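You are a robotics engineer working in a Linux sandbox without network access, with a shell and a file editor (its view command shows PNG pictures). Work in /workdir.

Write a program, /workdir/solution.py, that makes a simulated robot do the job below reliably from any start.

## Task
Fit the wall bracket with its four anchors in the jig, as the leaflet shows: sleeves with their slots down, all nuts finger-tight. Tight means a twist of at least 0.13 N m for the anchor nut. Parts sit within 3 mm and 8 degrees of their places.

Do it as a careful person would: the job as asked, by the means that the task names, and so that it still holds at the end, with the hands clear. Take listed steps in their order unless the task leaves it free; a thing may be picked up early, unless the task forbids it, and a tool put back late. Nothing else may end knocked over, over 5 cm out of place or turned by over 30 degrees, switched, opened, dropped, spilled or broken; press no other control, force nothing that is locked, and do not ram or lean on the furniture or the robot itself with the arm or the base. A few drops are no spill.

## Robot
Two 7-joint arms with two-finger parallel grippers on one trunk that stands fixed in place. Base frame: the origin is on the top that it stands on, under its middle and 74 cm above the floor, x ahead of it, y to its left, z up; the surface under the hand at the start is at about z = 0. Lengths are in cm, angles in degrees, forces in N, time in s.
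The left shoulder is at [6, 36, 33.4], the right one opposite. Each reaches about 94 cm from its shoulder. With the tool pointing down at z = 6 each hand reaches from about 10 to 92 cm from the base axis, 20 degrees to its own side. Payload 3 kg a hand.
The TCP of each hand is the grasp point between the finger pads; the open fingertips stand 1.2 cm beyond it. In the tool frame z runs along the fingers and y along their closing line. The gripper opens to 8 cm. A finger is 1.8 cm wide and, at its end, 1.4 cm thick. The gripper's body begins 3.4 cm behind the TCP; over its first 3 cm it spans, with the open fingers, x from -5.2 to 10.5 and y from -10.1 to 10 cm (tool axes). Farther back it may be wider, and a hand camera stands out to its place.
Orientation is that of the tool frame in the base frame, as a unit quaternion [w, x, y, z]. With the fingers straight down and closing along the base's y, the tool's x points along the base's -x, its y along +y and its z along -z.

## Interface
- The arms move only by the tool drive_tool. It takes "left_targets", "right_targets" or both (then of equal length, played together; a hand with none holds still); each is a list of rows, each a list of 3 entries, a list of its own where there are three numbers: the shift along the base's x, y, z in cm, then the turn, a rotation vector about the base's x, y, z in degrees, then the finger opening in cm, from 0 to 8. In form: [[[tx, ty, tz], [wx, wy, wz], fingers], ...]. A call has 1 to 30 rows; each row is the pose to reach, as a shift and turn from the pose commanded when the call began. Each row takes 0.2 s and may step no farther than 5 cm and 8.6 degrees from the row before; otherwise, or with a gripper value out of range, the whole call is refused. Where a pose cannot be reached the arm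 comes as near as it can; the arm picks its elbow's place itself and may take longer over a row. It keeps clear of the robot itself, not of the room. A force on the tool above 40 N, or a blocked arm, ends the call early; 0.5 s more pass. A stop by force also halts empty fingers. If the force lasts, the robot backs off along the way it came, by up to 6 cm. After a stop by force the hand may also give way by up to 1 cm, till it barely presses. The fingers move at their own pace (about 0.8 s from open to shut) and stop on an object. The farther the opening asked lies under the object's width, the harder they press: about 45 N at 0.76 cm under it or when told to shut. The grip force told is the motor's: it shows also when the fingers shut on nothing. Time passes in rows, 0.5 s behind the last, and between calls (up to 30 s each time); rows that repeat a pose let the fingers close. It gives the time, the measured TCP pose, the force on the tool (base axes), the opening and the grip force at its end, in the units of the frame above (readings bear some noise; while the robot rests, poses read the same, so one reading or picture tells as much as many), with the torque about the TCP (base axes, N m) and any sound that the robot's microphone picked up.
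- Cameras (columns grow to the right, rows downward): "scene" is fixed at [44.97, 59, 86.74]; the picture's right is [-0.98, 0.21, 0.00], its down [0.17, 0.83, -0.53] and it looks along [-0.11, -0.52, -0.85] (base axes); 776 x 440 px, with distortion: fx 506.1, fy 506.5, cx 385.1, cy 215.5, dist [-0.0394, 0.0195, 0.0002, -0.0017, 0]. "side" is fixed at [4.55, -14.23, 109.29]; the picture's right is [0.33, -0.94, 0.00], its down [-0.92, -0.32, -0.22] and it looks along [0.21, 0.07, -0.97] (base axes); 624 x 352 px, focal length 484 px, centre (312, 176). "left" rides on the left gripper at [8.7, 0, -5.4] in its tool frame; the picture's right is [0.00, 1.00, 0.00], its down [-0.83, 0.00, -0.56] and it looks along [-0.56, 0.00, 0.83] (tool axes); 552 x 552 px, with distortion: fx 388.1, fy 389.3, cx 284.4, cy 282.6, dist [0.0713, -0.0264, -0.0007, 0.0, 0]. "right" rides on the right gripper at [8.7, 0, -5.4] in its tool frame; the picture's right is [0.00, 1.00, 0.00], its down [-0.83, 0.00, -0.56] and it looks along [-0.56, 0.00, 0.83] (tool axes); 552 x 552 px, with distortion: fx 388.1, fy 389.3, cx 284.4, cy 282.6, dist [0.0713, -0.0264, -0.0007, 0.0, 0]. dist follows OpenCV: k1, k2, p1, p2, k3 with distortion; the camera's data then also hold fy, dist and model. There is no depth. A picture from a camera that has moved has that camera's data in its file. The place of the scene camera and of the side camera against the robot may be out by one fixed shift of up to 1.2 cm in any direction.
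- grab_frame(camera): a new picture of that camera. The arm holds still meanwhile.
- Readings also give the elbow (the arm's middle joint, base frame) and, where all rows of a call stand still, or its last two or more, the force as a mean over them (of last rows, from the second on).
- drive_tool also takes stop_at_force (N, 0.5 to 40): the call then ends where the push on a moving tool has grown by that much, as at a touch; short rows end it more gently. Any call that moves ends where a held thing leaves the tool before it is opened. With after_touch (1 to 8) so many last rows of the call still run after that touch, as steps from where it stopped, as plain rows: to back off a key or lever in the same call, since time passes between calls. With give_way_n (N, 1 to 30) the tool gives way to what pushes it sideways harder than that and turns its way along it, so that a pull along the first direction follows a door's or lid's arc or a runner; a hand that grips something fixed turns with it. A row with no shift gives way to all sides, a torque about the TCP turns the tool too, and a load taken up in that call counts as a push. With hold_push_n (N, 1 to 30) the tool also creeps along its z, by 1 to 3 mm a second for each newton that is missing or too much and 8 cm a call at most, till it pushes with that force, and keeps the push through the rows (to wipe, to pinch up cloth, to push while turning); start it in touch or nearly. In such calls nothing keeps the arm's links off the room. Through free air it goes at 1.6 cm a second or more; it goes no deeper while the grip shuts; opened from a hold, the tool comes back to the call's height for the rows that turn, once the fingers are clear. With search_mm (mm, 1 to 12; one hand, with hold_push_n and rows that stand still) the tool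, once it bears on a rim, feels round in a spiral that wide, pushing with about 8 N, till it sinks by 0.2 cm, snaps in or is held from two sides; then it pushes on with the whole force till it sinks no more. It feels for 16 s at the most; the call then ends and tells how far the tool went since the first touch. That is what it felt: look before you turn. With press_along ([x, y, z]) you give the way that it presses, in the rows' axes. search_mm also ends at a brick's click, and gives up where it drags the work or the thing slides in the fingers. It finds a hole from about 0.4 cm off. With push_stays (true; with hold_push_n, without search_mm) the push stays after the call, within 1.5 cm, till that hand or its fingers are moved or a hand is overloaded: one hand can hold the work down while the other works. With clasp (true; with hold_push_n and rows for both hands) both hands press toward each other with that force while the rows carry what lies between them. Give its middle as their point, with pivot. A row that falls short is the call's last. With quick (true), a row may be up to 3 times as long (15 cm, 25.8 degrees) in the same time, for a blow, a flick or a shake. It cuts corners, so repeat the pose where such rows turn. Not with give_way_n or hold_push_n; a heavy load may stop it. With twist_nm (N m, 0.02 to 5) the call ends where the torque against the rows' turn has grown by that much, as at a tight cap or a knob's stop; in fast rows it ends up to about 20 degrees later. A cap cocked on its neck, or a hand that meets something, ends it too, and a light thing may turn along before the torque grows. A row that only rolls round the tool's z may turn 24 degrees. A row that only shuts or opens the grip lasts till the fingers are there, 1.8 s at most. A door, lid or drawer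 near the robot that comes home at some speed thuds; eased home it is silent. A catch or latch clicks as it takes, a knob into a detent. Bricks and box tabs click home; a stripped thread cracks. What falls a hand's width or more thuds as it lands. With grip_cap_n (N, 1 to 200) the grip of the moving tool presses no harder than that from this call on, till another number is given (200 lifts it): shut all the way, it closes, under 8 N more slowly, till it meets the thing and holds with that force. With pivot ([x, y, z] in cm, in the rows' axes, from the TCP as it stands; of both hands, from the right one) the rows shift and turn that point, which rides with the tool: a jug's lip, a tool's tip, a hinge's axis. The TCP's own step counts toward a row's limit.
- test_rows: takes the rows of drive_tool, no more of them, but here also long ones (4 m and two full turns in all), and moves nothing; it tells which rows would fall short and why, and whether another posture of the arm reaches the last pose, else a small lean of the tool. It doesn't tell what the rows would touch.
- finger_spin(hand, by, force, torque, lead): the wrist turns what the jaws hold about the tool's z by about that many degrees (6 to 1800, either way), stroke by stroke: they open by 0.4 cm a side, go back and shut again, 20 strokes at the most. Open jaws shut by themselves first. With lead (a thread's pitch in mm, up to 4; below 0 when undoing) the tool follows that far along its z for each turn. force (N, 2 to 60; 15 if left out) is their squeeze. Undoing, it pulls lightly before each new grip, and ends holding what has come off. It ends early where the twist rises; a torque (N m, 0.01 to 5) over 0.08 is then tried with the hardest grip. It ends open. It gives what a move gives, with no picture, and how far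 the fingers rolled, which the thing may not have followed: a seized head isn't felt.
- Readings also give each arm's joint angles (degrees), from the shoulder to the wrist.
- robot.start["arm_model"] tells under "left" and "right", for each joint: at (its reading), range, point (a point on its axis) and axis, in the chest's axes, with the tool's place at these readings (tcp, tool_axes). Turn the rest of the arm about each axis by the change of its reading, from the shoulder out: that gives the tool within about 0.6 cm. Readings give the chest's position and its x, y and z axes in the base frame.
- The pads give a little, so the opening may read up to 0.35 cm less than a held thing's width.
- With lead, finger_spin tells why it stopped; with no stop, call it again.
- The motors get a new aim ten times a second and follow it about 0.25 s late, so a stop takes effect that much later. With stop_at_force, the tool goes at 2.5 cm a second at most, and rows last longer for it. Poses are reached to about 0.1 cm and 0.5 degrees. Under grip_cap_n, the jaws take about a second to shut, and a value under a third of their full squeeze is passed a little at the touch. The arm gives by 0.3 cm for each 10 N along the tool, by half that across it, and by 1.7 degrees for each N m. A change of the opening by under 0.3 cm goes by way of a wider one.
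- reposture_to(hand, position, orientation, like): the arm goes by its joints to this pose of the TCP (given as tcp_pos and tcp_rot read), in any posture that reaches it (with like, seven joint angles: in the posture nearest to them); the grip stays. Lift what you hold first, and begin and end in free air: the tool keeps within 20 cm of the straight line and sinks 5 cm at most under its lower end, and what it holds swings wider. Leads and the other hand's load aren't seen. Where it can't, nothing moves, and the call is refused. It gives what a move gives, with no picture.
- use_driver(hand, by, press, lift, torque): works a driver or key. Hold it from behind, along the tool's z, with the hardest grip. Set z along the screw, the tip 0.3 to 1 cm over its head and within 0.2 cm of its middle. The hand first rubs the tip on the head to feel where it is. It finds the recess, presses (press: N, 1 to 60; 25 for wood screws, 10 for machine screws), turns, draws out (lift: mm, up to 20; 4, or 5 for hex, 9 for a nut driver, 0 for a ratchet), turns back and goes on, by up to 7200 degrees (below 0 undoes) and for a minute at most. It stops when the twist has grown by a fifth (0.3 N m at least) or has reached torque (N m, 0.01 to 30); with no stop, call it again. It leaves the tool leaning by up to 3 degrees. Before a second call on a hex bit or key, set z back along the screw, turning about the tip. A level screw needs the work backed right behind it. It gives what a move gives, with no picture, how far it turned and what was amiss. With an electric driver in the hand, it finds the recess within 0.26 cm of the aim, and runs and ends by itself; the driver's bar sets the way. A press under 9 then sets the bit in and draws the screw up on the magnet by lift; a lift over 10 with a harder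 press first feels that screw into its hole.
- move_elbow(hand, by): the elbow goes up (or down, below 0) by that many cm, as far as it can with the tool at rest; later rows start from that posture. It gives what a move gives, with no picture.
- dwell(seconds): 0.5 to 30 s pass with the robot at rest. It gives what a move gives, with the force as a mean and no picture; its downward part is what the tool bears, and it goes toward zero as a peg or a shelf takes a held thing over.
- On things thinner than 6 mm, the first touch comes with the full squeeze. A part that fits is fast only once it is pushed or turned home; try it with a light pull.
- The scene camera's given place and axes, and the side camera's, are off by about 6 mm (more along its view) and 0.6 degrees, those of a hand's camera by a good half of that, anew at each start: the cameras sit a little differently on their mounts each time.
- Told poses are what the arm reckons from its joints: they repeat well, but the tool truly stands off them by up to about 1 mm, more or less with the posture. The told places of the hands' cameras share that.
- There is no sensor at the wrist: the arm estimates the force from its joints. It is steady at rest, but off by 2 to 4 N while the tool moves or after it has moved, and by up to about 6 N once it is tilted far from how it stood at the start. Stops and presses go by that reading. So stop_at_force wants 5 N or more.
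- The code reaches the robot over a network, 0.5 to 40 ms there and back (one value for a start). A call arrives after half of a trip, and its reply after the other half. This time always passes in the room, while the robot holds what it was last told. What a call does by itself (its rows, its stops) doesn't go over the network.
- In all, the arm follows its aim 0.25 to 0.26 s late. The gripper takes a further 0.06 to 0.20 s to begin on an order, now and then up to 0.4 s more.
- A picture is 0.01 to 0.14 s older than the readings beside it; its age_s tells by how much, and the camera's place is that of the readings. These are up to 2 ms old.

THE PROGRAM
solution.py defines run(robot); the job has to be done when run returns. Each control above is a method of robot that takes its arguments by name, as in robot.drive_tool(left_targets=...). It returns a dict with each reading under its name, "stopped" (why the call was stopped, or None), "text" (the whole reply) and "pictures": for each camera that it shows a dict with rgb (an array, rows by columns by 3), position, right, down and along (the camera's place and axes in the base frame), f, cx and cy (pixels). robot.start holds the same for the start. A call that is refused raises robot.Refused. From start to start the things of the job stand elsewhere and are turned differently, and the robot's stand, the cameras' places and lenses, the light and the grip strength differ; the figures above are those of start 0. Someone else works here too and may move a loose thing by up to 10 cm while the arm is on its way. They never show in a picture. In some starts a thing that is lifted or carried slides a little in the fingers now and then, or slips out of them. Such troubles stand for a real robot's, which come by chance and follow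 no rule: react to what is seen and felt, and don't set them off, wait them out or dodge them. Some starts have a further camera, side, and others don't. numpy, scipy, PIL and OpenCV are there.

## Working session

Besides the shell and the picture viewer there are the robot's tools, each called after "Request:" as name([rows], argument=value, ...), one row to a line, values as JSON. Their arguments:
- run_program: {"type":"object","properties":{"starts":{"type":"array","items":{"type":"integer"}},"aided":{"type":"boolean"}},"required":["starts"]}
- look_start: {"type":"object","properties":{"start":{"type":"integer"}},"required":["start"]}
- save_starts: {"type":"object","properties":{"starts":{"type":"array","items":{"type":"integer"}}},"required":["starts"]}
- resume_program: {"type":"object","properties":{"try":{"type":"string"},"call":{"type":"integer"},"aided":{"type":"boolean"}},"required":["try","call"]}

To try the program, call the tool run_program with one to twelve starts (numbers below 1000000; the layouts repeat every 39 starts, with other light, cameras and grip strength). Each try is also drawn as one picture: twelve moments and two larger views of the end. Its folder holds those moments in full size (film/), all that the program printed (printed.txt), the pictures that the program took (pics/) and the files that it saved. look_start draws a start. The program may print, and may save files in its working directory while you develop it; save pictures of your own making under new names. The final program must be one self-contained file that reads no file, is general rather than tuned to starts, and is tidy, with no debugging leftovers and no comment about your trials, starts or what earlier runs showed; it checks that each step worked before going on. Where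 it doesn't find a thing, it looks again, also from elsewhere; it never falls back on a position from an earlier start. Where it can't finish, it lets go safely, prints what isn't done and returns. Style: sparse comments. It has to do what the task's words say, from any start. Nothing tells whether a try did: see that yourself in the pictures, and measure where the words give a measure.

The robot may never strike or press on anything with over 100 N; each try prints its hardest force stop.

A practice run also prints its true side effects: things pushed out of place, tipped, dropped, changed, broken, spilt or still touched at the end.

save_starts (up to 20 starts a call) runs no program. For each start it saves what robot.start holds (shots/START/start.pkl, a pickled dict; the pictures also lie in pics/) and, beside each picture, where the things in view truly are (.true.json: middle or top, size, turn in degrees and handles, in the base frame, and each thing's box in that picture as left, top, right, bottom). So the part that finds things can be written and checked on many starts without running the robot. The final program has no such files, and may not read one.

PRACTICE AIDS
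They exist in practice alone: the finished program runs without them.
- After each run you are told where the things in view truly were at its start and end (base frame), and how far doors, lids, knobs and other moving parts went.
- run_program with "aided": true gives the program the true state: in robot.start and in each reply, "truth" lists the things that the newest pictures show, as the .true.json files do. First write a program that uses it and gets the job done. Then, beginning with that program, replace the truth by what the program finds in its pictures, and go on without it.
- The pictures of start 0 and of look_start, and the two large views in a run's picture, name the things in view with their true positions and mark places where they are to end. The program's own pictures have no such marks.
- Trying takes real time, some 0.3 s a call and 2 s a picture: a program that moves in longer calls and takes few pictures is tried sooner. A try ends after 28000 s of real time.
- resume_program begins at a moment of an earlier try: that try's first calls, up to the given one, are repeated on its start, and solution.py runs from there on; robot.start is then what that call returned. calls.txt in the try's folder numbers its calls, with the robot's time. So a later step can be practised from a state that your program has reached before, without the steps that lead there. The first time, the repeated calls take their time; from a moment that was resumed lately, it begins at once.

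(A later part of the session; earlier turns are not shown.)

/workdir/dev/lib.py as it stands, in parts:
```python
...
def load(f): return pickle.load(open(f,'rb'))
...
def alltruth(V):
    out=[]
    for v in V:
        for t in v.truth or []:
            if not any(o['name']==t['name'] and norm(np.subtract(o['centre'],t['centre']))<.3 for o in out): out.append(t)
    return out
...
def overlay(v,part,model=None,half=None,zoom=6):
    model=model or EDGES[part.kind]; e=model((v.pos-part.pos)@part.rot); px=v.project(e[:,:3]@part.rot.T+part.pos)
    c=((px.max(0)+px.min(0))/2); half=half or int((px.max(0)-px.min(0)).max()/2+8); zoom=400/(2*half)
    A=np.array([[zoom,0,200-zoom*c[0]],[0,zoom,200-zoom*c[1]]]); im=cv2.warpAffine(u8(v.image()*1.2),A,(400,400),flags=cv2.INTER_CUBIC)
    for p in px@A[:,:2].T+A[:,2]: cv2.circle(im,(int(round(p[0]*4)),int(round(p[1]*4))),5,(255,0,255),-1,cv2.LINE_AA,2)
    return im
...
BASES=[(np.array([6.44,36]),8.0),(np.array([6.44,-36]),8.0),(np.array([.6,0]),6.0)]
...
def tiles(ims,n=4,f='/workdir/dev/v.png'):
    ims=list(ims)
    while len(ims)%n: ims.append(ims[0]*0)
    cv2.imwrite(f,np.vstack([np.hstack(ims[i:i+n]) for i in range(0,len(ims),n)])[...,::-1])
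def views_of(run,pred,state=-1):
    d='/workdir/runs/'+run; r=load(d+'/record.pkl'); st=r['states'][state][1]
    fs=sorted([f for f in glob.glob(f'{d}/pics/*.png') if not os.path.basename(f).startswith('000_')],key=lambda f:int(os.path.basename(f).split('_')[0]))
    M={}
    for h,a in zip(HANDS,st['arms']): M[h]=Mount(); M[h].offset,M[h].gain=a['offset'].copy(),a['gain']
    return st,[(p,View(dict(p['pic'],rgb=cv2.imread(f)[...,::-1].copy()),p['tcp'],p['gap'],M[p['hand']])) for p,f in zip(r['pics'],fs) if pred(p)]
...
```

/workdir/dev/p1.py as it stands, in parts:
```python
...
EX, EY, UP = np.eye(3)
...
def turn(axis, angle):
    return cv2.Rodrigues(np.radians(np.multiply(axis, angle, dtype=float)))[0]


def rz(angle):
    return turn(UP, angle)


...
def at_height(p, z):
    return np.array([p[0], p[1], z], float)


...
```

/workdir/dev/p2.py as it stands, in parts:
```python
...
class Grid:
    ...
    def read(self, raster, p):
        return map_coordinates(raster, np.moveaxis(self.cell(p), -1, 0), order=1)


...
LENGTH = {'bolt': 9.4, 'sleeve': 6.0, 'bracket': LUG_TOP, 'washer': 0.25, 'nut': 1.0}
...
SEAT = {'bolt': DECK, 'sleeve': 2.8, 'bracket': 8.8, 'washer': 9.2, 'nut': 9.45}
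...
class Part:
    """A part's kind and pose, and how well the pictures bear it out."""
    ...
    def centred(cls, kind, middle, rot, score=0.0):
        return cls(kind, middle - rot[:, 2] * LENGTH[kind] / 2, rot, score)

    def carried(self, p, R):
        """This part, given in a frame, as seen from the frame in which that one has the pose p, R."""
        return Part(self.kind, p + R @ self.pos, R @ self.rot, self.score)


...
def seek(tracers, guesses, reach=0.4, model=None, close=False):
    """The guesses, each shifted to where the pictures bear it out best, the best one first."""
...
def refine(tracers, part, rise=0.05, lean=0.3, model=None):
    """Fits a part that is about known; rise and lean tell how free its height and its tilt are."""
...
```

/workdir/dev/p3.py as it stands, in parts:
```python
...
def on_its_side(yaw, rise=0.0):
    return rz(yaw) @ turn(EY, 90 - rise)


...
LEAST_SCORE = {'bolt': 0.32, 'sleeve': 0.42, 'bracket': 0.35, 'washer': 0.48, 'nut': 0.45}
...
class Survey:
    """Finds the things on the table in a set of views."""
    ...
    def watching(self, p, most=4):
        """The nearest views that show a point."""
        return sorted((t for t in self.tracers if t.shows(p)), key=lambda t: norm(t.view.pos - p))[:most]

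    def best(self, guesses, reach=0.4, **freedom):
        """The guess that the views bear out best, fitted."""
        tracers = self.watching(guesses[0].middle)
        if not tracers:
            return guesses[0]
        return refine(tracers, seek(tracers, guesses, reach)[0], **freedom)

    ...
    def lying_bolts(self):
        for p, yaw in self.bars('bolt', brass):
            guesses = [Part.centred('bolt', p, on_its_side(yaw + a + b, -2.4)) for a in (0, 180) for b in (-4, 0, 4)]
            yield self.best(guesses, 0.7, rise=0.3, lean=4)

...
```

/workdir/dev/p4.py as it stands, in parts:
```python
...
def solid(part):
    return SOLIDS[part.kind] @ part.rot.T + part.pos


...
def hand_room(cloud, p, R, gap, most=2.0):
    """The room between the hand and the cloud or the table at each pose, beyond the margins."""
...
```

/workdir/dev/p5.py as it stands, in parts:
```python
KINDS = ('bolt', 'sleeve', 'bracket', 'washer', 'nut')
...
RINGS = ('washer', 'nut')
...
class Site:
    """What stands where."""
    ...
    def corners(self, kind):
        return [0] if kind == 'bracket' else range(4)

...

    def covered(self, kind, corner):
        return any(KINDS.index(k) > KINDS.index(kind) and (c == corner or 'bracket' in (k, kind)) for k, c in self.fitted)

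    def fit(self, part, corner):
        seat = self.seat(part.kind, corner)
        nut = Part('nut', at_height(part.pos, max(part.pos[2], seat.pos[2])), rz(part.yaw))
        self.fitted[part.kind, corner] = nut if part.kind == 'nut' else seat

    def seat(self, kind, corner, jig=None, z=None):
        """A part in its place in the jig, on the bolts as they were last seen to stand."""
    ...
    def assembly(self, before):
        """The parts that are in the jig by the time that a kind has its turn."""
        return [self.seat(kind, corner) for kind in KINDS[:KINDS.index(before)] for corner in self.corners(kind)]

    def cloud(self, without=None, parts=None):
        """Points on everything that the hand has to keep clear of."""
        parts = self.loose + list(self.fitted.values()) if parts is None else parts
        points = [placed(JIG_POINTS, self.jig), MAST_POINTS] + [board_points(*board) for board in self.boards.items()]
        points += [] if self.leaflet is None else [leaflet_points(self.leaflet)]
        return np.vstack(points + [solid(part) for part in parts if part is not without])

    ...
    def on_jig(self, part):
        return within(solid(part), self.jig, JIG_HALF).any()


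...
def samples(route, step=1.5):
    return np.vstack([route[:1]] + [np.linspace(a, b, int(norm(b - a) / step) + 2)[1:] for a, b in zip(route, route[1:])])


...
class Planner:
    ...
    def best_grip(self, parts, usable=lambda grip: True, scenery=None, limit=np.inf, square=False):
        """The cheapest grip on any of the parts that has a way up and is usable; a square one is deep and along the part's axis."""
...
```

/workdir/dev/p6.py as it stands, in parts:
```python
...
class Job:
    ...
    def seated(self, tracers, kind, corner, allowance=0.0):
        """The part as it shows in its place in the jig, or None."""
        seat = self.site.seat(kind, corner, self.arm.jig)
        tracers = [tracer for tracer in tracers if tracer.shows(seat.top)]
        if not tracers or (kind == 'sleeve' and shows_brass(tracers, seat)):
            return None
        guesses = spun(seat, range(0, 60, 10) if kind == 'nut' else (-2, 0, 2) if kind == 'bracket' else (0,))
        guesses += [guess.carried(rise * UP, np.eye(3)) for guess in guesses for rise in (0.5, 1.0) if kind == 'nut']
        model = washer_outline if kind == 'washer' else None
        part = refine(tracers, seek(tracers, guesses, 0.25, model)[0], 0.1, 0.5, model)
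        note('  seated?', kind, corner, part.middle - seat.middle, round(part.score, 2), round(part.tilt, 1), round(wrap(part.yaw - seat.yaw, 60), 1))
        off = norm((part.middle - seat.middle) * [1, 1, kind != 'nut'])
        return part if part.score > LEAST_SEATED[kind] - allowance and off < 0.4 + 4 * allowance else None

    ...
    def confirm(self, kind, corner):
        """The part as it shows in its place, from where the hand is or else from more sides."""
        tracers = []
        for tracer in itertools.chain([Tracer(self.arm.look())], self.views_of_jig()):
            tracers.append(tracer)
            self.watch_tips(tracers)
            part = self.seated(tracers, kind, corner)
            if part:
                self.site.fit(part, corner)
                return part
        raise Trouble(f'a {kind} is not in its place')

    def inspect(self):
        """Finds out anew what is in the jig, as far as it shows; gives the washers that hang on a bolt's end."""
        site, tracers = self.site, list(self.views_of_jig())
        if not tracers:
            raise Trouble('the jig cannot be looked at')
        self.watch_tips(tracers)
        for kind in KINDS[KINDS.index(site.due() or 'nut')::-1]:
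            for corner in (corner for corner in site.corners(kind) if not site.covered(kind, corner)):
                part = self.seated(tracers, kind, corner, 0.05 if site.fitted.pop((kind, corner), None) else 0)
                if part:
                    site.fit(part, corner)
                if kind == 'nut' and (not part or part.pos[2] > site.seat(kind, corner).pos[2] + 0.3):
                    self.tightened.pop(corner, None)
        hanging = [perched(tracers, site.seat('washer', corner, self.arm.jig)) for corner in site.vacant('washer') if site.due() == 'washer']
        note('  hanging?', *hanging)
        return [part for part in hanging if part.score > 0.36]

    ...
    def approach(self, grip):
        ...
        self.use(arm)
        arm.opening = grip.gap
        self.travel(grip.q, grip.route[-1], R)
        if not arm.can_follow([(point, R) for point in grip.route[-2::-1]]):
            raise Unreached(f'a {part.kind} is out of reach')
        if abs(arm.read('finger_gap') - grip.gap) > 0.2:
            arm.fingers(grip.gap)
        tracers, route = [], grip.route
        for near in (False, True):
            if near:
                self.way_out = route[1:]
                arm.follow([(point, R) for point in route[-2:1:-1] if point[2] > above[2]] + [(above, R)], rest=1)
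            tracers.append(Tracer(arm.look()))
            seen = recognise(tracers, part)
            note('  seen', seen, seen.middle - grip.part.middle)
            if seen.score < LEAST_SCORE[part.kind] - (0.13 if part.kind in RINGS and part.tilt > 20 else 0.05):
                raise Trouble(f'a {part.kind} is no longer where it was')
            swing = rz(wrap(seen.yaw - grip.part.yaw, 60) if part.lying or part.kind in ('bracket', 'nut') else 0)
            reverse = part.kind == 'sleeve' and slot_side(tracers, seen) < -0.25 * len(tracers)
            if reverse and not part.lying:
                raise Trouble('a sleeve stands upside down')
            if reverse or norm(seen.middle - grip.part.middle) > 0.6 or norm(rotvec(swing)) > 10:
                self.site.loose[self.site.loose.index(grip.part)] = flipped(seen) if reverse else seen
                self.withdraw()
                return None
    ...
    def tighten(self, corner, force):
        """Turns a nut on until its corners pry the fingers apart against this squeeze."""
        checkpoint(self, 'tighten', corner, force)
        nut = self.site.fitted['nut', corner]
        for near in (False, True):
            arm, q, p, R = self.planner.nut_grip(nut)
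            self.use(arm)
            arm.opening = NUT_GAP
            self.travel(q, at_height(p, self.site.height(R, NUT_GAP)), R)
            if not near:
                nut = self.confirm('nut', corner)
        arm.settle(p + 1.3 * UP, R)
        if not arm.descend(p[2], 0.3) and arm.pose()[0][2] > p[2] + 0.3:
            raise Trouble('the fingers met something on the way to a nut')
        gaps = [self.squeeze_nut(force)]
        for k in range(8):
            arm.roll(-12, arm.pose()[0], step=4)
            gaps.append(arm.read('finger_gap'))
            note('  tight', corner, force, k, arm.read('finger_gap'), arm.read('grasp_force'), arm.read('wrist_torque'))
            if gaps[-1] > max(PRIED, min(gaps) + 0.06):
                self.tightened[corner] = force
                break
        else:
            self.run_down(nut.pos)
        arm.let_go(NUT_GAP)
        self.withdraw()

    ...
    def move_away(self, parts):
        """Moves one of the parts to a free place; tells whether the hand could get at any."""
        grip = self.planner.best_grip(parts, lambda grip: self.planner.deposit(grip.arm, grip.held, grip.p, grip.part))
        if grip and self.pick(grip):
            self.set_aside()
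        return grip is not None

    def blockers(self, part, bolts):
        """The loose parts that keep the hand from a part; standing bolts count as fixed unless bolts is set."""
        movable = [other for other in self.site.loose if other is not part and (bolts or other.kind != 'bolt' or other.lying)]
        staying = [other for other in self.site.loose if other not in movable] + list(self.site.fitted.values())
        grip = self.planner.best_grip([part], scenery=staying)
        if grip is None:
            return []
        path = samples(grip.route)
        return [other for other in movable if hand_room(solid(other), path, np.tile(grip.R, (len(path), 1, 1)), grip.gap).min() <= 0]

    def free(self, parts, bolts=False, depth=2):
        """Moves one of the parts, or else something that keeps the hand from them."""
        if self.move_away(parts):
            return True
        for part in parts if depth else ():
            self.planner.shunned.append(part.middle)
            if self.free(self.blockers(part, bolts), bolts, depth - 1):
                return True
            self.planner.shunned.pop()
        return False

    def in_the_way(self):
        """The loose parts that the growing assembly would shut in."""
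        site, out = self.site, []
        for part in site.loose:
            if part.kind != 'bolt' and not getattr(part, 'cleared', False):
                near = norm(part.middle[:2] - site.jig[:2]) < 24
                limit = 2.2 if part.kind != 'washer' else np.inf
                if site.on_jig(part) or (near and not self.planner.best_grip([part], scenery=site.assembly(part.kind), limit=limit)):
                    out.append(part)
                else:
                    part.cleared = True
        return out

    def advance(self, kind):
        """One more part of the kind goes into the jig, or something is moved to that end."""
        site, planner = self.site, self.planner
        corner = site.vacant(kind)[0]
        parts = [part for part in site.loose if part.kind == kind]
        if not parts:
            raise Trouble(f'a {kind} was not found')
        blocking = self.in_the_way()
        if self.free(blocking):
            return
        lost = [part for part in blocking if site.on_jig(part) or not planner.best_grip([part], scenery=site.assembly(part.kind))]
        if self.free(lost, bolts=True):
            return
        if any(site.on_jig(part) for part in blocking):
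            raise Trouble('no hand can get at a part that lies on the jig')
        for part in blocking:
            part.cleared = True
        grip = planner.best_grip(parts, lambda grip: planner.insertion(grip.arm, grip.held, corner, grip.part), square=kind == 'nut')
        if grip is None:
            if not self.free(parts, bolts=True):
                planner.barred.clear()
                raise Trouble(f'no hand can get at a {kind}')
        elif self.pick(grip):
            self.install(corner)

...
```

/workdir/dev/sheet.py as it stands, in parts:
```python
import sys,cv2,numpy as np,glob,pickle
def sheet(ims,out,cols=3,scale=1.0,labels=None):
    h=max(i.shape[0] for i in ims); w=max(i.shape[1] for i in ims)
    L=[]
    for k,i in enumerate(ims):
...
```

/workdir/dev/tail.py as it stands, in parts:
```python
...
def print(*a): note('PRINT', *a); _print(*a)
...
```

```bash
cd /workdir/dev; sed -n '112,302p' p3.py
```

```text
def within(p, place, half):
    """Whether points lie in the oblong that has its middle and yaw at place."""
    return (np.abs((np.asarray(p)[..., :2] - place[:2]) @ rz(place[3])[:2, :2]) < half).all(-1)


BOARDS = {'washers': (np.array([5.0, 10.5]), DECK), 'rack': (np.array([2.5, 10.5]), 3.2), 'pegs': (np.array([2.5, 10.5]), DECK)}
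STATIONS = np.outer([-7.5, -2.5, 2.5, 7.5], EY)
LEAFLET_HALF, LEAFLET_SLOPE = np.array([10.5, 21.0]), 57.0
LEAST_SEATED = {'bolt': 0.36, 'sleeve': 0.33, 'bracket': 0.35, 'washer': 0.57, 'nut': 0.48}
LEAST_SCORE = {'bolt': 0.32, 'sleeve': 0.42, 'bracket': 0.35, 'washer': 0.48, 'nut': 0.45}


def board_edges(name):
    half, top = BOARDS[name]
    holes = [circle(1.17, top, 1, 12, p) for p in STATIONS if name == 'rack']
    edges = np.vstack([slab(half, top, np.zeros(3), 0, 24)] + holes)
    return lambda eye: edges


class Survey:
    """Finds the things on the table in a set of views."""

    def __init__(self, views, low, high, jig, bases):
        self.views, self.tracers = views, [Tracer(v) for v in views]
        self.grid, self.rough, self.levels = Grid(low, high, 6), Grid(low, high, 3), {}
        self.jig, self.boards, self.parts = jig, {}, []
        self.leaflet = self.find_leaflet()
        places = self.grid.places()
        self.table = np.all([norm(places - base[:2]) > radius for base, radius in bases], 0)
        if self.leaflet is not None:
            self.table &= ~within(places, self.leaflet, LEAFLET_HALF)
        self.find_boards()

    def find_parts(self, known, wanted):
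        """The parts besides the known ones, up to the wanted number of each kind."""
        self.parts = list(known)
        for finder, kinds in ((self.standing_bolts, ['bolt']), (self.bracket, ['bracket']), (self.standing_sleeves, ['sleeve']),
                              (self.lying_bolts, ['bolt']), (self.lying_sleeves, ['sleeve']), (self.rings, ['washer', 'nut'])):
            for part in sorted(finder() if any(wanted[kind] for kind in kinds) else (), key=lambda part: -part.score):
                if wanted[part.kind] and part.score > LEAST_SCORE[part.kind] and not self.taken(part.middle):
                    self.parts.append(part)
                    wanted[part.kind] -= 1
        for place in (place for name, place in self.boards.items() if name == 'washers'):
            washers = [part.pos - place[:3] for part in self.parts if part.kind == 'washer' and within(part.pos, place, BOARDS['washers'][0])]
            place[3] += 180 * (sum(p @ rz(place[3]) @ EX for p in washers) < 0)
        return self.parts[len(known):]

    def level(self, z):
        if z not in self.levels:
            self.levels[z] = mosaic(self.views, self.grid, z)
        return self.levels[z]

    def taken(self, p, room=1.3):
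        """Whether a part that was found before fills this place."""
        for part in self.parts:
            if part.kind == 'bracket':
                if p[2] < part.pos[2] + 0.5 and part.pos[2] < 5 and within(p, np.r_[part.pos, part.yaw], PLATE_HALF):
                    return True
            else:
                along = np.clip((p - part.pos) @ part.axis, -2 * (not part.lying), LENGTH[part.kind] + 2 * (not part.lying))
                if norm(p - part.pos - along * part.axis) < room:
                    return True
        return False

    def on_plate(self, p):
        """Whether places lie on the fitted bracket, off its bolts."""
        bolts = self.jig[:2] + (CORNERS @ rz(self.jig[3]).T)[:, :2]
        fitted = any(part.kind == 'bracket' and part.pos[2] > 5 for part in self.parts)
        return fitted & within(p, self.jig, PLATE_HALF) & (norm(p[..., None, :2] - bolts).min(-1) > 1.3)

    def floors(self, p):
        """The levels on which a thing may rest at this place."""
        out = {0.0}
        if within(p, self.jig, JIG_HALF + 0.5):
            out = {DECK} | (out if not within(p, self.jig, JIG_HALF - 0.5) else set())
        if self.on_plate(p):
            out.add(SEAT['washer'])
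        for name, place in self.boards.items():
            half, top = BOARDS[name]
            if within(p, place, half + 0.5):
                out = {top} | (out if not within(p, place, half - 0.5) else set()) | ({RAIL} if name == 'washers' else set())
        return sorted(out)

    def watching(self, p, most=4):
        """The nearest views that show a point."""
        return sorted((t for t in self.tracers if t.shows(p)), key=lambda t: norm(t.view.pos - p))[:most]

    def best(self, guesses, reach=0.4, **freedom):
        """The guess that the views bear out best, fitted."""
        tracers = self.watching(guesses[0].middle)
        if not tracers:
            return guesses[0]
        return refine(tracers, seek(tracers, guesses, reach)[0], **freedom)

    def find_leaflet(self):
        image = self.level(0.7)[::2, ::2]
        white = np.clip((brightness(image) - 110) / 30, 0, 1) * np.clip(2 - np.abs(tints(image)[1] + 0.03) / 0.06, 0, 1)
        white *= np.clip(2 - np.abs(tints(image)[0]) / 0.08, 0, 1)
        score, yaws = sweep(range(-40, 41, 2), lambda yaw: block(self.rough, white, (0.8, 21), yaw, 1.0, (0.8, 0), 1.0))
        for p, cell in peaks(self.rough, score * (self.rough.places()[..., 0] > 30), 0.4, 5, 1):
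            return np.r_[at_height(p, 0) + rz(yaws[cell]) @ EX * LEAFLET_HALF[0], yaws[cell]]

    def find_boards(self):
        wood = np.clip((tints(self.level(2.1)[::2, ::2])[0] - 0.12) / 0.08, 0, 1) * self.table[::2, ::2]
        for names in (['washers'], ['rack', 'pegs'], ['rack', 'pegs']):
            names = [name for name in names if name not in self.boards]
            half = BOARDS[names[0]][0]
            score, yaws = sweep(range(-90, 90, 3), lambda yaw: block(self.rough, wood, half, yaw))
            for p, cell in peaks(self.rough, score, 0.55, 5, 1):
                fits, tracers = {}, self.watching(at_height(p, 1), 6)
                for name in names if tracers else ():
                    x = fit(tracers, board_edges(name), upright, [*p, 0, yaws[cell]], [1, 1, 0.05, 3], (7, 5, 3, 2))
                    fits[support(tracers, board_edges(name), upright, x)[0]] = name, x
                    wood *= ~within(self.rough.places(), x, half + 0.3)
                if fits:
                    self.boards.update([fits[max(fits)]])

    def standing_bolts(self):
        columns = np.min([mean_over(brass(self.level(z)), band(self.grid, 0, 0.45)) for z in (6.0, 7.2, 10.0)], 0)
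        columns -= 0.5 * mean_over(brass(self.level(10.0)), band(self.grid, 0.8, 1.2))
        holes = [self.jig[:3] + CORNERS @ rz(self.jig[3]).T]
        holes += [x[:3] + STATIONS @ rz(x[3]).T for name, x in self.boards.items() if name == 'rack']
        for p, _ in peaks(self.grid, columns * self.table, 0.3, 1.5, 10):
            floors = [DECK] if norm(np.vstack(holes)[:, :2] - p).min() < 1 else [f for f in self.floors(p) if f == 0]
            if floors and not self.taken(at_height(p, 6)):
                yield self.best([Part('bolt', at_height(p, floor)) for floor in floors])

    def standing_sleeves(self):
        for floor in (0.0, DECK):
            image = self.level(floor + LENGTH['sleeve'])
            ring = radial(self.grid, np.log(brightness(image) + 20), 0.6, 0.03)
            ring -= mean_over(np.clip(tints(image)[0] * 5, 0, 1), band(self.grid, 0.6, 0.8))
            for p, _ in peaks(self.grid, ring * self.table, 0.3, 1.5, 16):
                if floor in self.floors(p) and not self.taken(at_height(p, 4)):
                    yield self.best([Part('sleeve', at_height(p, floor))], 0.25)

    def bars(self, kind, mask):
        """Places and yaws of what may be a lying bolt or sleeve."""
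        for z in (0.7, 2.1):
            raster = cv2.blur(mask(self.level(z)), (3, 3))[::2, ::2]
            score, yaws = sweep(range(0, 180, 8), lambda yaw: ridge(self.rough, raster, LENGTH[kind] / 2, yaw))
            for p, cell in peaks(self.rough, score * self.table[::2, ::2], 0.35, 2, 6):
                for floor in self.floors(p):
                    if abs(floor + 0.8 - z) < 0.9 and not self.taken(at_height(p, floor + 0.8)):
                        yield at_height(p, floor + 0.8), yaws[cell]

    def lying_bolts(self):
        for p, yaw in self.bars('bolt', brass):
            guesses = [Part.centred('bolt', p, on_its_side(yaw + a + b, -2.4)) for a in (0, 180) for b in (-4, 0, 4)]
            yield self.best(guesses, 0.7, rise=0.3, lean=4)

    def lying_sleeves(self):
        for p, yaw in self.bars('sleeve', steel):
            part = self.best([Part.centred('sleeve', p, on_its_side(yaw + a)) for a in (-5, 0, 5)], 0.6, rise=0.1, lean=2)
            yield part if slot_side(self.watching(p), part) > 0 else flipped(part)

    def blobs(self, mask, radius, least, most):
        responses = []
        for z, area in ((0.7, self.table), (2.1, self.table), (9.8, self.on_plate(self.grid.places()))):
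            raster = mask(self.level(z))
            outside = [mean_over(raster, band(self.grid, 1.5, 2.0, a)) for a in range(0, 360, 90)]
            responses.append(area * (mean_over(raster, band(self.grid, 0, radius)) - (np.max if mask is glare else np.mean)(outside, 0)))
        return peaks(self.grid, np.max(responses, 0), least, 1.5, most)

    def rings(self):
        """Nuts and washers."""
        for p, _ in self.blobs(brass, 1.15, 0.15, 24) + self.blobs(glare, 1.05, 0.25, 8):
            floors = [floor for floor in self.floors(p) if not self.taken(at_height(p, floor + 0.5), 1.7)]
            guesses = [Part('washer', at_height(p, floor)) for floor in floors]
            guesses += [Part('nut', at_height(p, floor), rz(a)) for floor in floors for a in range(0, 60, 15)]
            if not guesses:
                continue
            part = self.best(guesses, 0.5)
            free = self.best([part], 0.1, rise=0.3, lean=15)
            others = [free] if free.pos[2] > part.pos[2] + (0.05 if free.tilt > 8 else 0.2) else []
            if part.score < 0.65:
                poses = itertools.product(floors, range(0, 180, 20))
                others.append(self.best([Part.centred('nut', at_height(p, z + 0.95), on_its_side(a)) for z, a in poses], 0.5))
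            yield max([part] + others, key=lambda other: other.score + 0.03 * (other is part) + 0.04 * other.lying)

    def bracket(self):
        image = self.level(0.7)[::2, ::2]
        dark = np.clip((85 - brightness(image)) / 30, 0, 1) * np.clip((tints(image)[1] + 0.14) / 0.08, 0, 1)
        dark *= (brightness(image) > 0) * self.table[::2, ::2]
        score, yaws = sweep(range(0, 180, 5), lambda yaw: block(self.rough, dark, PLATE_HALF, yaw))
        for p, cell in peaks(self.rough, score, 0.3, 5, 1):
            guesses = [Part('bracket', at_height(p, floor), rz(yaws[cell] + a)) for floor in (0, DECK) for a in range(-4, 5, 2)]
            part = self.best(guesses, 0.7)
            loose = self.best([part], 0.3, rise=0.5, lean=8)
            yield loose if loose.score > part.score + 0.05 else part
```

```bash
cd /workdir/dev; python3 - <<'EOF'
def sub(f, *pairs):
    s=open(f).read()
    for a,b in pairs:
        assert s.count(a)==1,(f,a,s.count(a)); s=s.replace(a,b)
    open(f,'w').write(s)
sub('p5.py',
("""        nut = Part('nut', at_height(part.pos, max(part.pos[2], seat.pos[2])), rz(part.yaw))
        self.fitted[part.kind, corner] = nut if part.kind == 'nut' else seat
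""","""        self.fitted[part.kind, corner] = Part('nut', at_height(part.pos, seat.pos[2]), rz(part.yaw)) if part.kind == 'nut' else seat
"""),
("""    def covered(self, kind, corner):
        return any(KINDS.index(k) > KINDS.index(kind) and (c == corner or 'bracket' in (k, kind)) for k, c in self.fitted)
""","""    def covers(self, kind, corner):
        \"\"\"The fitted places that lie over this one.\"\"\"
        return [(k, c) for k, c in self.fitted if KINDS.index(k) > KINDS.index(kind) and (c == corner or 'bracket' in (k, kind))]
"""),
("""        \"\"\"The parts that are in the jig by the time that a kind has its turn.\"\"\"
        return [self.seat(kind, corner) for kind in KINDS[:KINDS.index(before)] for corner in self.corners(kind)]
""","""        \"\"\"The parts that may be in the jig by the time that one of this kind has its turn.\"\"\"
        return [self.seat(kind, corner) for kind in KINDS[:max(1, KINDS.index(before))] for corner in self.corners(kind)]
"""))
sub('p6.py',
("""        guesses += [guess.carried(rise * UP, np.eye(3)) for guess in guesses for rise in (0.5, 1.0) if kind == 'nut']
        model = washer_outline if kind == 'washer' else None
        part = refine(tracers, seek(tracers, guesses, 0.25, model)[0], 0.1, 0.5, model)
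""","""        guesses += [guess.carried(rise * UP, np.eye(3)) for guess in guesses for rise in (0.5, 1.0) if kind == 'nut']
        model = washer_outline if kind == 'washer' else None
        guess = max(seek(tracers, guesses, 0.25, model), key=lambda guess: guess.score - 0.2 * guess.pos[2])
        part = refine(tracers, guess, 0.1, 0.5, model)
"""),
("""                self.site.fit(part, corner)
                return part
""","""                self.site.fit(part, corner)
                return
"""),
("if not site.covered(kind, corner)):","if not site.covers(kind, corner)):"),
("""                if kind == 'nut' and (not part or part.pos[2] > site.seat(kind, corner).pos[2] + 0.3):
""","""                elif kind == 'nut':
"""),
("""        nut = self.site.fitted['nut', corner]
        for near in (False, True):
            arm, q, p, R""","""        for near in (False, True):
            nut = self.site.fitted['nut', corner]
            arm, q, p, R"""),
("                nut = self.confirm('nut', corner)\n","                self.confirm('nut', corner)\n"),
("""            if seen.score < LEAST_SCORE[part.kind] - (0.13 if part.kind in RINGS and part.tilt > 20 else 0.05):
""","""            awkward = part.kind in RINGS and part.tilt > 20 or self.site.on_jig(part)
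            if seen.score < LEAST_SCORE[part.kind] - (0.13 if awkward else 0.05):
"""),
("""    def blockers(self, part, bolts):
        \"\"\"The loose parts that keep the hand from a part; standing bolts count as fixed unless bolts is set.\"\"\"
        movable = [other for other in self.site.loose if other is not part and (bolts or other.kind != 'bolt' or other.lying)]
        staying = [other for other in self.site.loose if other not in movable] + list(self.site.fitted.values())
        grip = self.planner.best_grip([part], scenery=staying)
        if grip is None:
            return []
        path = samples(grip.route)
        return [other for other in movable if hand_room(solid(other), path, np.tile(grip.R, (len(path), 1, 1)), grip.gap).min() <= 0]

    def free(self, parts, bolts=False, depth=2):
        \"\"\"Moves one of the parts, or else something that keeps the hand from them.\"\"\"
        if self.move_away(parts):
            return True
        for part in parts if depth else ():
            self.planner.shunned.append(part.middle)
            if self.free(self.blockers(part, bolts), bolts, depth - 1):
                return True
            self.planner.shunned.pop()
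        return False
""","""    def blockers(self, part, movable):
        \"\"\"Those of the movable parts that keep the hand from a part.\"\"\"
        grip = self.planner.best_grip([part], scenery=[other for other in self.site.parts() if other not in movable])
        if grip is None:
            return []
        path = samples(grip.route)
        turns = np.tile(grip.R, (len(path), 1, 1))
        return [other for other in movable if other is not part and hand_room(solid(other), path, turns, grip.gap).min() <= 0]

    def free(self, parts, bolts=False, depth=2):
        \"\"\"Moves one of the parts, or else something that keeps the hand from them; standing bolts stay unless bolts is set.\"\"\"
        if self.move_away(parts):
            return True
        movable = [part for part in self.site.loose if bolts or part.kind != 'bolt' or part.lying]
        for part in parts if depth else ():
            self.planner.shunned.append(part.middle)
            if self.free(self.blockers(part, movable), bolts, depth - 1):
                return True
            self.planner.shunned.pop()
        return False

    def open_up(self, parts):
        \"\"\"Counts a fitted part as loose again that shuts one of the parts in; tells whether there is any.\"\"\"
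        site = self.site
        for part in (part for part in parts if part.pos[2] < SEAT['bracket']):
            blockers = self.blockers(part, site.parts())
            for place in (place for place, other in site.fitted.items() if other in blockers):
                stack = [place, *site.covers(*place)]
                stack += [upper for lower in stack for upper in site.covers(*lower)]
                if all(kind != 'nut' for kind, _ in stack):
                    site.loose.append(site.fitted.pop(next(place for place in stack if not site.covers(*place))))
                    return True
        return False
"""),
("""            if part.kind != 'bolt' and not getattr(part, 'cleared', False):
""","""            if (part.kind != 'bolt' or part.lying or site.on_jig(part)) and not getattr(part, 'cleared', False):
"""),
("""                limit = 2.2 if part.kind != 'washer' else np.inf
""","""                limit = np.inf if part.kind in ('bolt', 'washer') else 2.2
"""),
("""        if self.free(lost, bolts=True):
""","""        if self.free(lost, bolts=True) or self.open_up(lost):
"""))
sub('p5.py',
("""    def cloud(self, without=None, parts=None):
        \"\"\"Points on everything that the hand has to keep clear of.\"\"\"
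        parts = self.loose + list(self.fitted.values()) if parts is None else parts
""","""    def parts(self):
        return self.loose + list(self.fitted.values())

    def cloud(self, without=None, parts=None):
        \"\"\"Points on everything that the hand has to keep clear of.\"\"\"
        parts = self.parts() if parts is None else parts
"""))
EOF
grep -n "def on_its_side" -A4 p2.py; sed -n '/^class Part/,/^class Tracer/p' p2.py; cat run_a.py
```

```text
class Part:
    """A part's kind and pose, and how well the pictures bear it out."""

    def __init__(self, kind, pos, rot=np.eye(3), score=0.0):
        self.kind, self.pos, self.rot, self.score = kind, np.array(pos, float), rot, score
        self.axis = rot[:, 2]
        self.middle = self.pos + self.axis * LENGTH[kind] / 2
        self.top = self.pos + self.axis * LENGTH[kind]
        self.tilt = np.degrees(np.arccos(np.clip(self.axis[2], -1, 1)))
        self.lying = self.tilt > 50
        self.yaw = heading(self.axis if self.lying else rot[:, 0])

    @classmethod
    def centred(cls, kind, middle, rot, score=0.0):
        return cls(kind, middle - rot[:, 2] * LENGTH[kind] / 2, rot, score)

    def carried(self, p, R):
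        """This part, given in a frame, as seen from the frame in which that one has the pose p, R."""
        return Part(self.kind, p + R @ self.pos, R @ self.rot, self.score)


class Tracer:
def run(robot):
    job = _S['job'] = Job(Spy(robot))
    try:
        job.prepare(); job.assemble()
    except Exception:
        note(traceback.format_exc()); _print(traceback.format_exc()[-200:])
    checkpoint(job, 'end')
    job.leave()
    print('Not done: ' + '; '.join(job.undone()) if job.undone() else 'done')
```

```bash
cd /workdir/dev; grep -n "def on_its_side" -A3 p3.py; cat > t.py <<'EOF'
from lib import *
import lib
run='020_start342'
r=load(f'/workdir/runs/{run}/record.pkl')
groups=[];cur=[]
for p in r['pics']:
    if 'survey' in p['by']: cur.append(p['call'])
    elif cur: groups.append(cur); cur=[]
for g in groups[1:6]:
    st,V=views_of(run,lambda p:p['call'] in g)
    truth=[(t['centre'],t['tilt']) for t in alltruth([type('V',(),dict(truth=p['truth'])) for p,v in V]) if 'bolt' in t['name'] and t['centre'][2]<4]
    t0=time.time(); S=Survey([v for p,v in V],[-4,st['jig'][1]-63],[66,st['jig'][1]+63],st['jig'],BASES)
    site=Site(); site.jig=st['jig']; S.parts=[site.seat('bolt',c) for c in (0,1)]; t1=time.time()
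    print(truth,sorted(S.lying_bolts(),key=lambda p:-p.score)[:3],round(time.time()-t1,1))
EOF
python3 t.py
```

```text
109:def on_its_side(yaw, rise=0.0):
110-    return rz(yaw) @ turn(EY, 90 - rise)
111-
112-
[([29.9, -10.6, 2.5], 100)] [<bolt [ 30.01 -10.51   1.83] y-84 t93 s0.44>] 0.6
[([30.4, -10.5, 2.5], 99)] [<bolt [ 30.44 -10.45   2.26] y-68 t97 s0.58>] 0.6
[([30.5, -10.4, 2.5], 100)] [<bolt [ 30.44 -10.35   1.97] y-64 t92 s0.48>] 0.6
[([23.3, 2.6, 0.8], 92), ([30.0, -10.6, 2.6], 100)] [<bolt [23.35  2.73  0.63] y-171 t91 s0.49>, <bolt [ 30.   -10.62   2.04] y-48 t91 s0.47>] 0.7
[([29.0, -11.4, 2.0], 92)] [<bolt [ 29.08 -11.38   1.85] y-44 t92 s0.55>] 0.6
```

```bash
cd /workdir/dev; cat > sub.py <<'EOF'
def sub(f, *pairs):
    s=open(f).read()
    for a,b in pairs:
        assert s.count(a)==1,(f,a,s.count(a)); s=s.replace(a,b)
    open(f,'w').write(s)
EOF
python3 - <<'EOF'
from sub import sub
sub('p3.py',
("""    def lying_bolts(self):
""","""    def propped(self, part, floor):
        \"\"\"The lying part, or the same with one end or both resting on something, if that fits better.\"\"\"
        guesses, level = [], at_height(part.middle, floor)
        for foot, top in itertools.product(np.arange(0, 2.5, 0.6), repeat=2):
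            if min(foot, top) < 1.3:
                slope = np.degrees(np.arcsin((top - foot) / LENGTH[part.kind])) - 2.4 * (part.kind == 'bolt')
                guesses.append(Part.centred(part.kind, level + (foot + top) / 2 * UP, on_its_side(part.yaw, slope)))
        raised = self.best(guesses, 0.4, rise=0.15, lean=2)
        return raised if raised.score > part.score + 0.03 else part

    def lying_bolts(self):
"""),
("""            yield self.best(guesses, 0.7, rise=0.3, lean=4)
""","""            yield self.propped(self.best(guesses, 0.7, rise=0.3, lean=4), p[2])
"""),
("""            part = self.best([Part.centred('sleeve', p, on_its_side(yaw + a)) for a in (-5, 0, 5)], 0.6, rise=0.1, lean=2)
""","""            part = self.best([Part.centred('sleeve', p, on_its_side(yaw + a)) for a in (-5, 0, 5)], 0.6, rise=0.1, lean=2)
            part = self.propped(part, p[2])
"""))
EOF
python3 t.py; cat t_sv.py
```

```text
[([29.9, -10.6, 2.5], 100)] [<bolt [ 30.01 -10.51   1.83] y-84 t93 s0.44>] 0.9
[([30.4, -10.5, 2.5], 99)] [<bolt [ 30.44 -10.45   2.26] y-68 t97 s0.58>] 0.9
[([30.5, -10.4, 2.5], 100)] [<bolt [ 30.44 -10.35   1.97] y-64 t92 s0.48>] 1.0
[([23.3, 2.6, 0.8], 92), ([30.0, -10.6, 2.6], 100)] [<bolt [ 30.26 -10.36   2.8 ] y-49 t95 s0.54>, <bolt [23.35  2.73  0.63] y-171 t91 s0.49>] 1.3
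[([29.0, -11.4, 2.0], 92)] [<bolt [ 29.08 -11.38   1.85] y-44 t92 s0.55>] 0.9
from lib import *
D=load('sites.pkl')
for run in sys.argv[1:]:
    r=load(f'../runs/{run}/record.pkl'); st=r['states'][0][1]
    st,V=views_of(run,lambda p:"survey" in p["by"] and p["call"]<=st["calls"],0); V=[v for p,v in V]
    for M in {id(v.mount):v.mount for v in V}.values(): M.offset[1]+=.06*(run<"019")
    for v in V: v.update()
    jig=st['jig']; t=time.time(); S=Survey(V,[-4,jig[1]-63],[66,jig[1]+63],jig,BASES); P=S.find_parts([],dict(bolt=4,sleeve=4,bracket=1,washer=4,nut=4))
    print(run,len(P),{k:round(min([p.score for p in P if p.kind==k]+[1]),2) for k in KINDS},[p for p in P if p.tilt>3 or p.kind=="nut" and min(abs(p.pos[2]-np.array([0,1.2])))>.12],round(time.time()-t))
    if len(P)==17: D.setdefault(int(run.split('start')[1])%39,dict(jig=jig,leaflet=S.leaflet,boards=S.boards,loose=[(p.kind,p.pos,p.rot,p.score) for p in P]))
pickle.dump(D,open('sites.pkl','wb'))
```

```bash
cd /workdir/dev; cat > t2.py <<'EOF'
from lib import *
run='020_start342'
r=load(f'/workdir/runs/{run}/record.pkl')
groups=[];cur=[]
for p in r['pics']:
    if 'survey' in p['by']: cur.append(p['call'])
    elif cur: groups.append(cur); cur=[]
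g=groups[1]
st,V=views_of(run,lambda p:p['call'] in g)
S=Survey([v for p,v in V],[-4,st['jig'][1]-63],[66,st['jig'][1]+63],st['jig'],BASES)
site=Site(); site.jig=st['jig']; S.parts=[site.seat('bolt',c) for c in (0,1)]
part=max(S.lying_bolts(),key=lambda p:p.score); T=S.watching(part.middle)
true=Part.centred('bolt',np.array([29.9,-10.6,2.5]),on_its_side(-84,-10))
t2=refine(T,seek(T,[true],.3)[0],.15,2); print(part,t2,seek(T,[true],.3)[0])
tiles([overlay(t.view,part,half=75) for t in T[:3]]+[overlay(t.view,t2,half=75) for t in T[:3]],3)
EOF
python3 t2.py; sed -n '/^def bolt_edges/,/^def sleeve/p; /^def model_of/,/^$/p;/^def head_edges/,/^def tip/p' p2.py
```

```text
<bolt [ 30.01 -10.51   1.83] y-84 t93 s0.44> <bolt [ 29.88 -10.47   2.41] y-82 t100 s0.50> <bolt [ 29.9  -10.52   2.5 ] y-84 t100 s0.46>
def head_edges(eye):
    """A bolt's head, as far as the shank leaves it in sight."""
    head = hexagon(0.15, 0.8, eye)
    ray = eye - head[:, :3]
    share = -(head[:, :2] * ray[:, :2]).sum(1) / (ray[:, :2] ** 2).sum(1)
    nearest = head[:, :3] + ray * np.clip(share, 0, 9.4 / max(eye[2], 9.4))[:, None]
    return head[norm(nearest[:, :2]) > np.interp(nearest[:, 2], (0.78, 0.8, 2.2), (0, 0.85, 0.62))]


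def bolt_edges(eye):
def bolt_edges(eye):
    return np.vstack([tip_edges(eye, 6.0), flanks(0.6, 2.2, 6.0, eye, 8), head_edges(eye)])
    return np.vstack([tip_edges(eye, 6.0), flanks(0.6, 2.2, 6.0, eye, 8), head_edges(eye)])




def stud_edges(eye):
def stud_edges(eye):
    """A bolt whose head is sunk in a hole."""
    """A bolt whose head is sunk in a hole."""
    return np.vstack([tip_edges(eye, 6.0), flanks(0.6, 2.6, 6.0, eye, 8)])
    return np.vstack([tip_edges(eye, 6.0), flanks(0.6, 2.6, 6.0, eye, 8)])




def sleeve_edges(eye):
def sleeve_edges(eye):
    return np.vstack([barrel(0.8, 0, 6, eye), bore(0.63, 0, 6, eye, 1)])


def washer_outline(eye):
    return barrel(1.293, 0, 0.25, eye)


def washer_edges(eye):
    return np.vstack([washer_outline(eye), bore(0.65, 0, 0.25, eye)])


def nut_edges(eye):
    return np.vstack([hexagon(0, 1, eye), bore(0.6, 0, 1, eye)])


def bracket_edges(eye):
    holes = [rim(0.72, PLATE_TOP, 0, eye, -1, 20, c) for c in CORNERS]
    return np.vstack(holes + [slab(PLATE_HALF, PLATE_TOP, eye, 1, 24)])


EDGES = {'bolt': bolt_edges, 'sleeve': sleeve_edges, 'bracket': bracket_edges, 'washer': washer_edges, 'nut': nut_edges}


class Part:
    """A part's kind and pose, and how well the pictures bear it out."""

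    def __init__(self, kind, pos, rot=np.eye(3), score=0.0):
        self.kind, self.pos, self.rot, self.score = kind, np.array(pos, float), rot, score
        self.axis = rot[:, 2]
        self.middle = self.pos + self.axis * LENGTH[kind] / 2
        self.top = self.pos + self.axis * LENGTH[kind]
        self.tilt = np.degrees(np.arccos(np.clip(self.axis[2], -1, 1)))
        self.lying = self.tilt > 50
        self.yaw = heading(self.axis if self.lying else rot[:, 0])

    @classmethod
    def centred(cls, kind, middle, rot, score=0.0):
        return cls(kind, middle - rot[:, 2] * LENGTH[kind] / 2, rot, score)

    def carried(self, p, R):
        """This part, given in a frame, as seen from the frame in which that one has the pose p, R."""
        return Part(self.kind, p + R @ self.pos, R @ self.rot, self.score)


class Tracer:
    """Finds a model's edges in one view; with golden, only those that bound something of brass."""

    def __init__(self, view, hidden=None, golden=False):
        self.view, self.free = view, view.open_area()
        if hidden is not None:
            cv2.fillConvexPoly(self.free, cv2.convexHull(view.project(hidden).astype(np.int32)), 0)
        self.smooth = cv2.GaussianBlur(view.image(), (0, 0), 0.8)
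        if golden:
            self.smooth = cv2.GaussianBlur(np.dstack([300 * np.clip(tints(view.image())[0], 0.02, 0.22)] * 3), (0, 0), 1.0)

    def shows(self, p):
        return self.sample(self.free, self.view.project(p + 1.2 * around(4))[None], cv2.INTER_NEAREST).all()

    def locate(self, edges, R, t):
        """Pixels of the edge samples, their outward normals, and which of them are in sight."""
        points = edges[:, :3] @ R.T + t
        pixels = self.view.project(points)
        run = unit(self.view.project(points + 0.01 * edges[:, 3:6] @ R.T) - pixels)
        normals = run[:, ::-1] * [1, -1]
        outward = self.view.project(points + 0.01 * edges[:, 6:9] @ R.T) - pixels
        normals *= np.where((outward * normals).sum(1) < 0, -1, 1)[:, None]
        return pixels, normals, self.sample(self.free, pixels[:, None], cv2.INTER_NEAREST)[:, 0] > 0

    @staticmethod
    def sample(raster, pixels, how=cv2.INTER_LINEAR):
        return cv2.remap(raster, pixels.astype(np.float32), None, how)

    def step(self, pixels, normals, signs):
        """The contrast across each edge, for pixels of shape (edges, trials, 2)."""
        half = 0.5 * normals[:, None]
        change = self.sample(self.smooth, pixels + half) - self.sample(self.smooth, pixels - half)
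        return np.where(np.abs(signs[:, None]) != 1, norm(change) / 1.73, change.mean(2) * signs[:, None])

    def score(self, edges, R, t, shifts):
        """How well the picture bears the model out at each shift (summed), and the number of samples."""
        if len(edges) < 4:
            return np.zeros(len(shifts)), 0
        pixels, normals, seen = self.locate(edges, R, t)
        if seen.sum() < 4:
            return np.zeros(len(shifts)), 0
        edges, pixels, normals = edges[seen], pixels[seen], normals[seen]
        points = edges[:, :3] @ R.T + t
        slope = np.stack([self.view.project(points + 0.1 * axis) - pixels for axis in np.eye(3)], 1) * 10
        pixels = pixels[:, None] + shifts @ slope
        across = self.step(pixels, normals, edges[:, 9])
        along = self.step(pixels, normals[:, ::-1] * [1, -1], np.zeros(len(edges)))
        blank = edges[:, 9] == BLANK
        clean = np.maximum(np.where(blank[:, None], np.hypot(across, along) - 3, across - 0.8 * along - 0.5), 0)
        return np.where(blank, -1.5, 1) @ (clean / (clean + 4)), (~blank).sum()

    def trace(self, edges, R, t, reach):
        """The clearest edge within reach (pixels) of each sample, with its normal and weight."""
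        pixels, normals, seen = self.locate(edges, R, t)
        offsets = np.arange(-reach, reach + 0.01, 0.25)
        contrast = self.step(pixels[:, None] + offsets[:, None] * normals[:, None], normals, edges[:, 9])
        contrast = cv2.GaussianBlur(contrast.astype(np.float32), (7, 1), 1.5)
        before, here, after = contrast[:, :-2], contrast[:, 1:-1], contrast[:, 2:]
        peaks = np.where((here >= before) & (here > after), here * (1 - 0.6 * (offsets[1:-1] / reach) ** 2), 0)
        best = np.arange(len(edges)), peaks.argmax(1)
        a, b, c = before[best], here[best], after[best]
        offset = offsets[1:-1][best[1]] + 0.125 * (a - c) / np.minimum(a - 2 * b + c, -1e-6)
        strength = np.maximum(peaks[best] - 1.5, 0) * seen * (edges[:, 9] != BLANK)
        return pixels + offset.clip(-reach, reach)[:, None] * normals, normals, strength / (strength + 4)


def fit(tracers, model, place, guess, spread, reaches=(4, 2.5, 2), start=None):
    """Robust least squares of place(x, view) -> (R, t) on the traced edges; spread is each number's prior."""
    guess, spread = np.array(guess, float), np.array(spread, float)
    x = guess if start is None else np.array(start, float)
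    for reach in reaches:
        marks = []
        for tracer in tracers:
            R, t = place(x, tracer.view)
            edges = model((tracer.view.pos - t) @ R)
            marks.append((tracer.view, edges[:, :3], *tracer.trace(edges, R, t, reach)))

        def misses(y):
            poses = ((view, *place(y, view), points, found, normals) for view, points, found, normals, _ in marks)
            return np.concatenate([((view.project(points @ R.T + t) - found) * normals).sum(1)
                                   for view, R, t, points, found, normals in poses])

        miss, trust = misses(x), np.concatenate([mark[-1] for mark in marks])
        J = np.stack([(misses(x + 0.01 * step) - miss) / 0.01 for step in np.diag(spread)], 1)
        off, step = (x - guess) / spread, np.zeros(len(x))
        for _ in range(8):
            weighted = J.T * (trust / (1 + ((miss + J @ step) / max(0.5, reach / 3)) ** 2))
            step = -np.linalg.solve(weighted @ J + np.eye(len(x)), weighted @ miss + off)
        x = x + step * spread
    return x


def support(tracers, model, place, x, shifts=np.zeros((1, 3))):
    """The share of the model's outline that the pictures bear out, for each shift."""
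    total, count, full = 0, 0, 0
    for tracer in tracers:
        R, t = place(x, tracer.view)
        edges = model((tracer.view.pos - t) @ R)
        score, seen = tracer.score(edges, R, t, shifts)
        total, count, full = total + score, count + seen, max(full, len(edges))
    return total / max(count, 0.6 * full, 1)


def upright(x, view=None):
    return rz(x[3]), np.array(x[:3])


def calibrate(views, jig):
    """Fits the jig's x, y, z and yaw together with the mount of the camera that took the views."""
    mount = views[0].mount

    def place(x, view):
        mount.offset = x[4:]
        view.update()
        return upright(x)

    tracers = [Tracer(v) for v in views]
    x = fit(tracers, jig_edges, place, np.r_[jig, np.zeros(6)], [2, 2, 0.05, 5] + [0.5] * 6, (14, 10, 7, 4, 2.5, 2),
            np.r_[jig, mount.offset])
    score = support(tracers, jig_edges, place, x)[0]
    mount.offset = x[4:] + CLOSE_RANGE_TRIM
    return x[:4], score


def lattice(*spans):
    """All combinations of the steps within the reaches, given as (reach, step) for each axis."""
    steps = [np.arange(-round(reach / step), round(reach / step) + 1) * step for reach, step in spans]
    return np.array(list(itertools.product(*steps)))


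def model_of(part):
def model_of(part):
    return stud_edges if part.kind == 'bolt' and not part.lying else EDGES[part.kind]
    return stud_edges if part.kind == 'bolt' and not part.lying else EDGES[part.kind]



def seek(tracers, guesses, reach=0.4, model=None, close=False):
    """The guesses, each shifted to where the pictures bear it out best, the best one first."""
    step = 0.06 if close else max(0.08, reach / 6)
    shifts, out = lattice((reach, step), (reach, step), (0, 1)), []
    for part in guesses:
        scores = support(tracers, model or model_of(part), lambda x, view: (part.rot, part.pos), None, shifts)
        scores -= 0.08 * close * norm(shifts)
        out.append(Part(part.kind, part.pos + shifts[scores.argmax()], part.rot, scores.max()))
    return sorted(out, key=lambda part: -part.score)


def refine(tracers, part, rise=0.05, lean=0.3, model=None):
    """Fits a part that is about known; rise and lean tell how free its height and its tilt are."""
    model = model or model_of(part)

    def place(x, view=None):
        R = turn(x[3:], 1) @ part.rot
        return R, part.middle + x[:3] - R[:, 2] * LENGTH[part.kind] / 2

    x = fit(tracers, model, place, np.zeros(6), [0.3, 0.3, rise, lean, lean, 8], (3.5, 2.5, 2))
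    return Part(part.kind, *place(x)[::-1], support(tracers, model, place, x)[0])


def spun(part, angles):
    return [Part.centred(part.kind, part.middle, rz(a) @ part.rot) for a in angles]


def flipped(part):
    return Part.centred(part.kind, part.middle, part.rot @ turn(EX, 180), part.score)


def slot_side(tracers, sleeve):
    """Above zero where the sleeve's slots show at its own lower end, below where they show at the other."""
    total = 0.0
    for tracer in tracers:
        eye = (tracer.view.pos - sleeve.pos) @ sleeve.rot
        if norm(eye[:2]) < 0.3 * abs(eye[2] - 3):
            continue
        ring = 0.8 * around(90, heading(eye) - 64)[:33]
        points = ring[:, None] + np.r_[np.linspace(0.3, 2.4, 12), np.linspace(3.6, 5.7, 12)][:, None] * UP
        pixels = tracer.view.project(points @ sleeve.rot.T + sleeve.pos)
        if tracer.sample(tracer.free, pixels, cv2.INTER_NEAREST).all():
            shade = np.median(np.log(tracer.sample(tracer.smooth, pixels).mean(2) + 10).reshape(-1, 2, 12), 2)
            dips = np.minimum(shade[:-8], shade[8:]) - shade[4:-4]
            total += dips[:, 0].max() - dips[:, 1].max()
    return total
```

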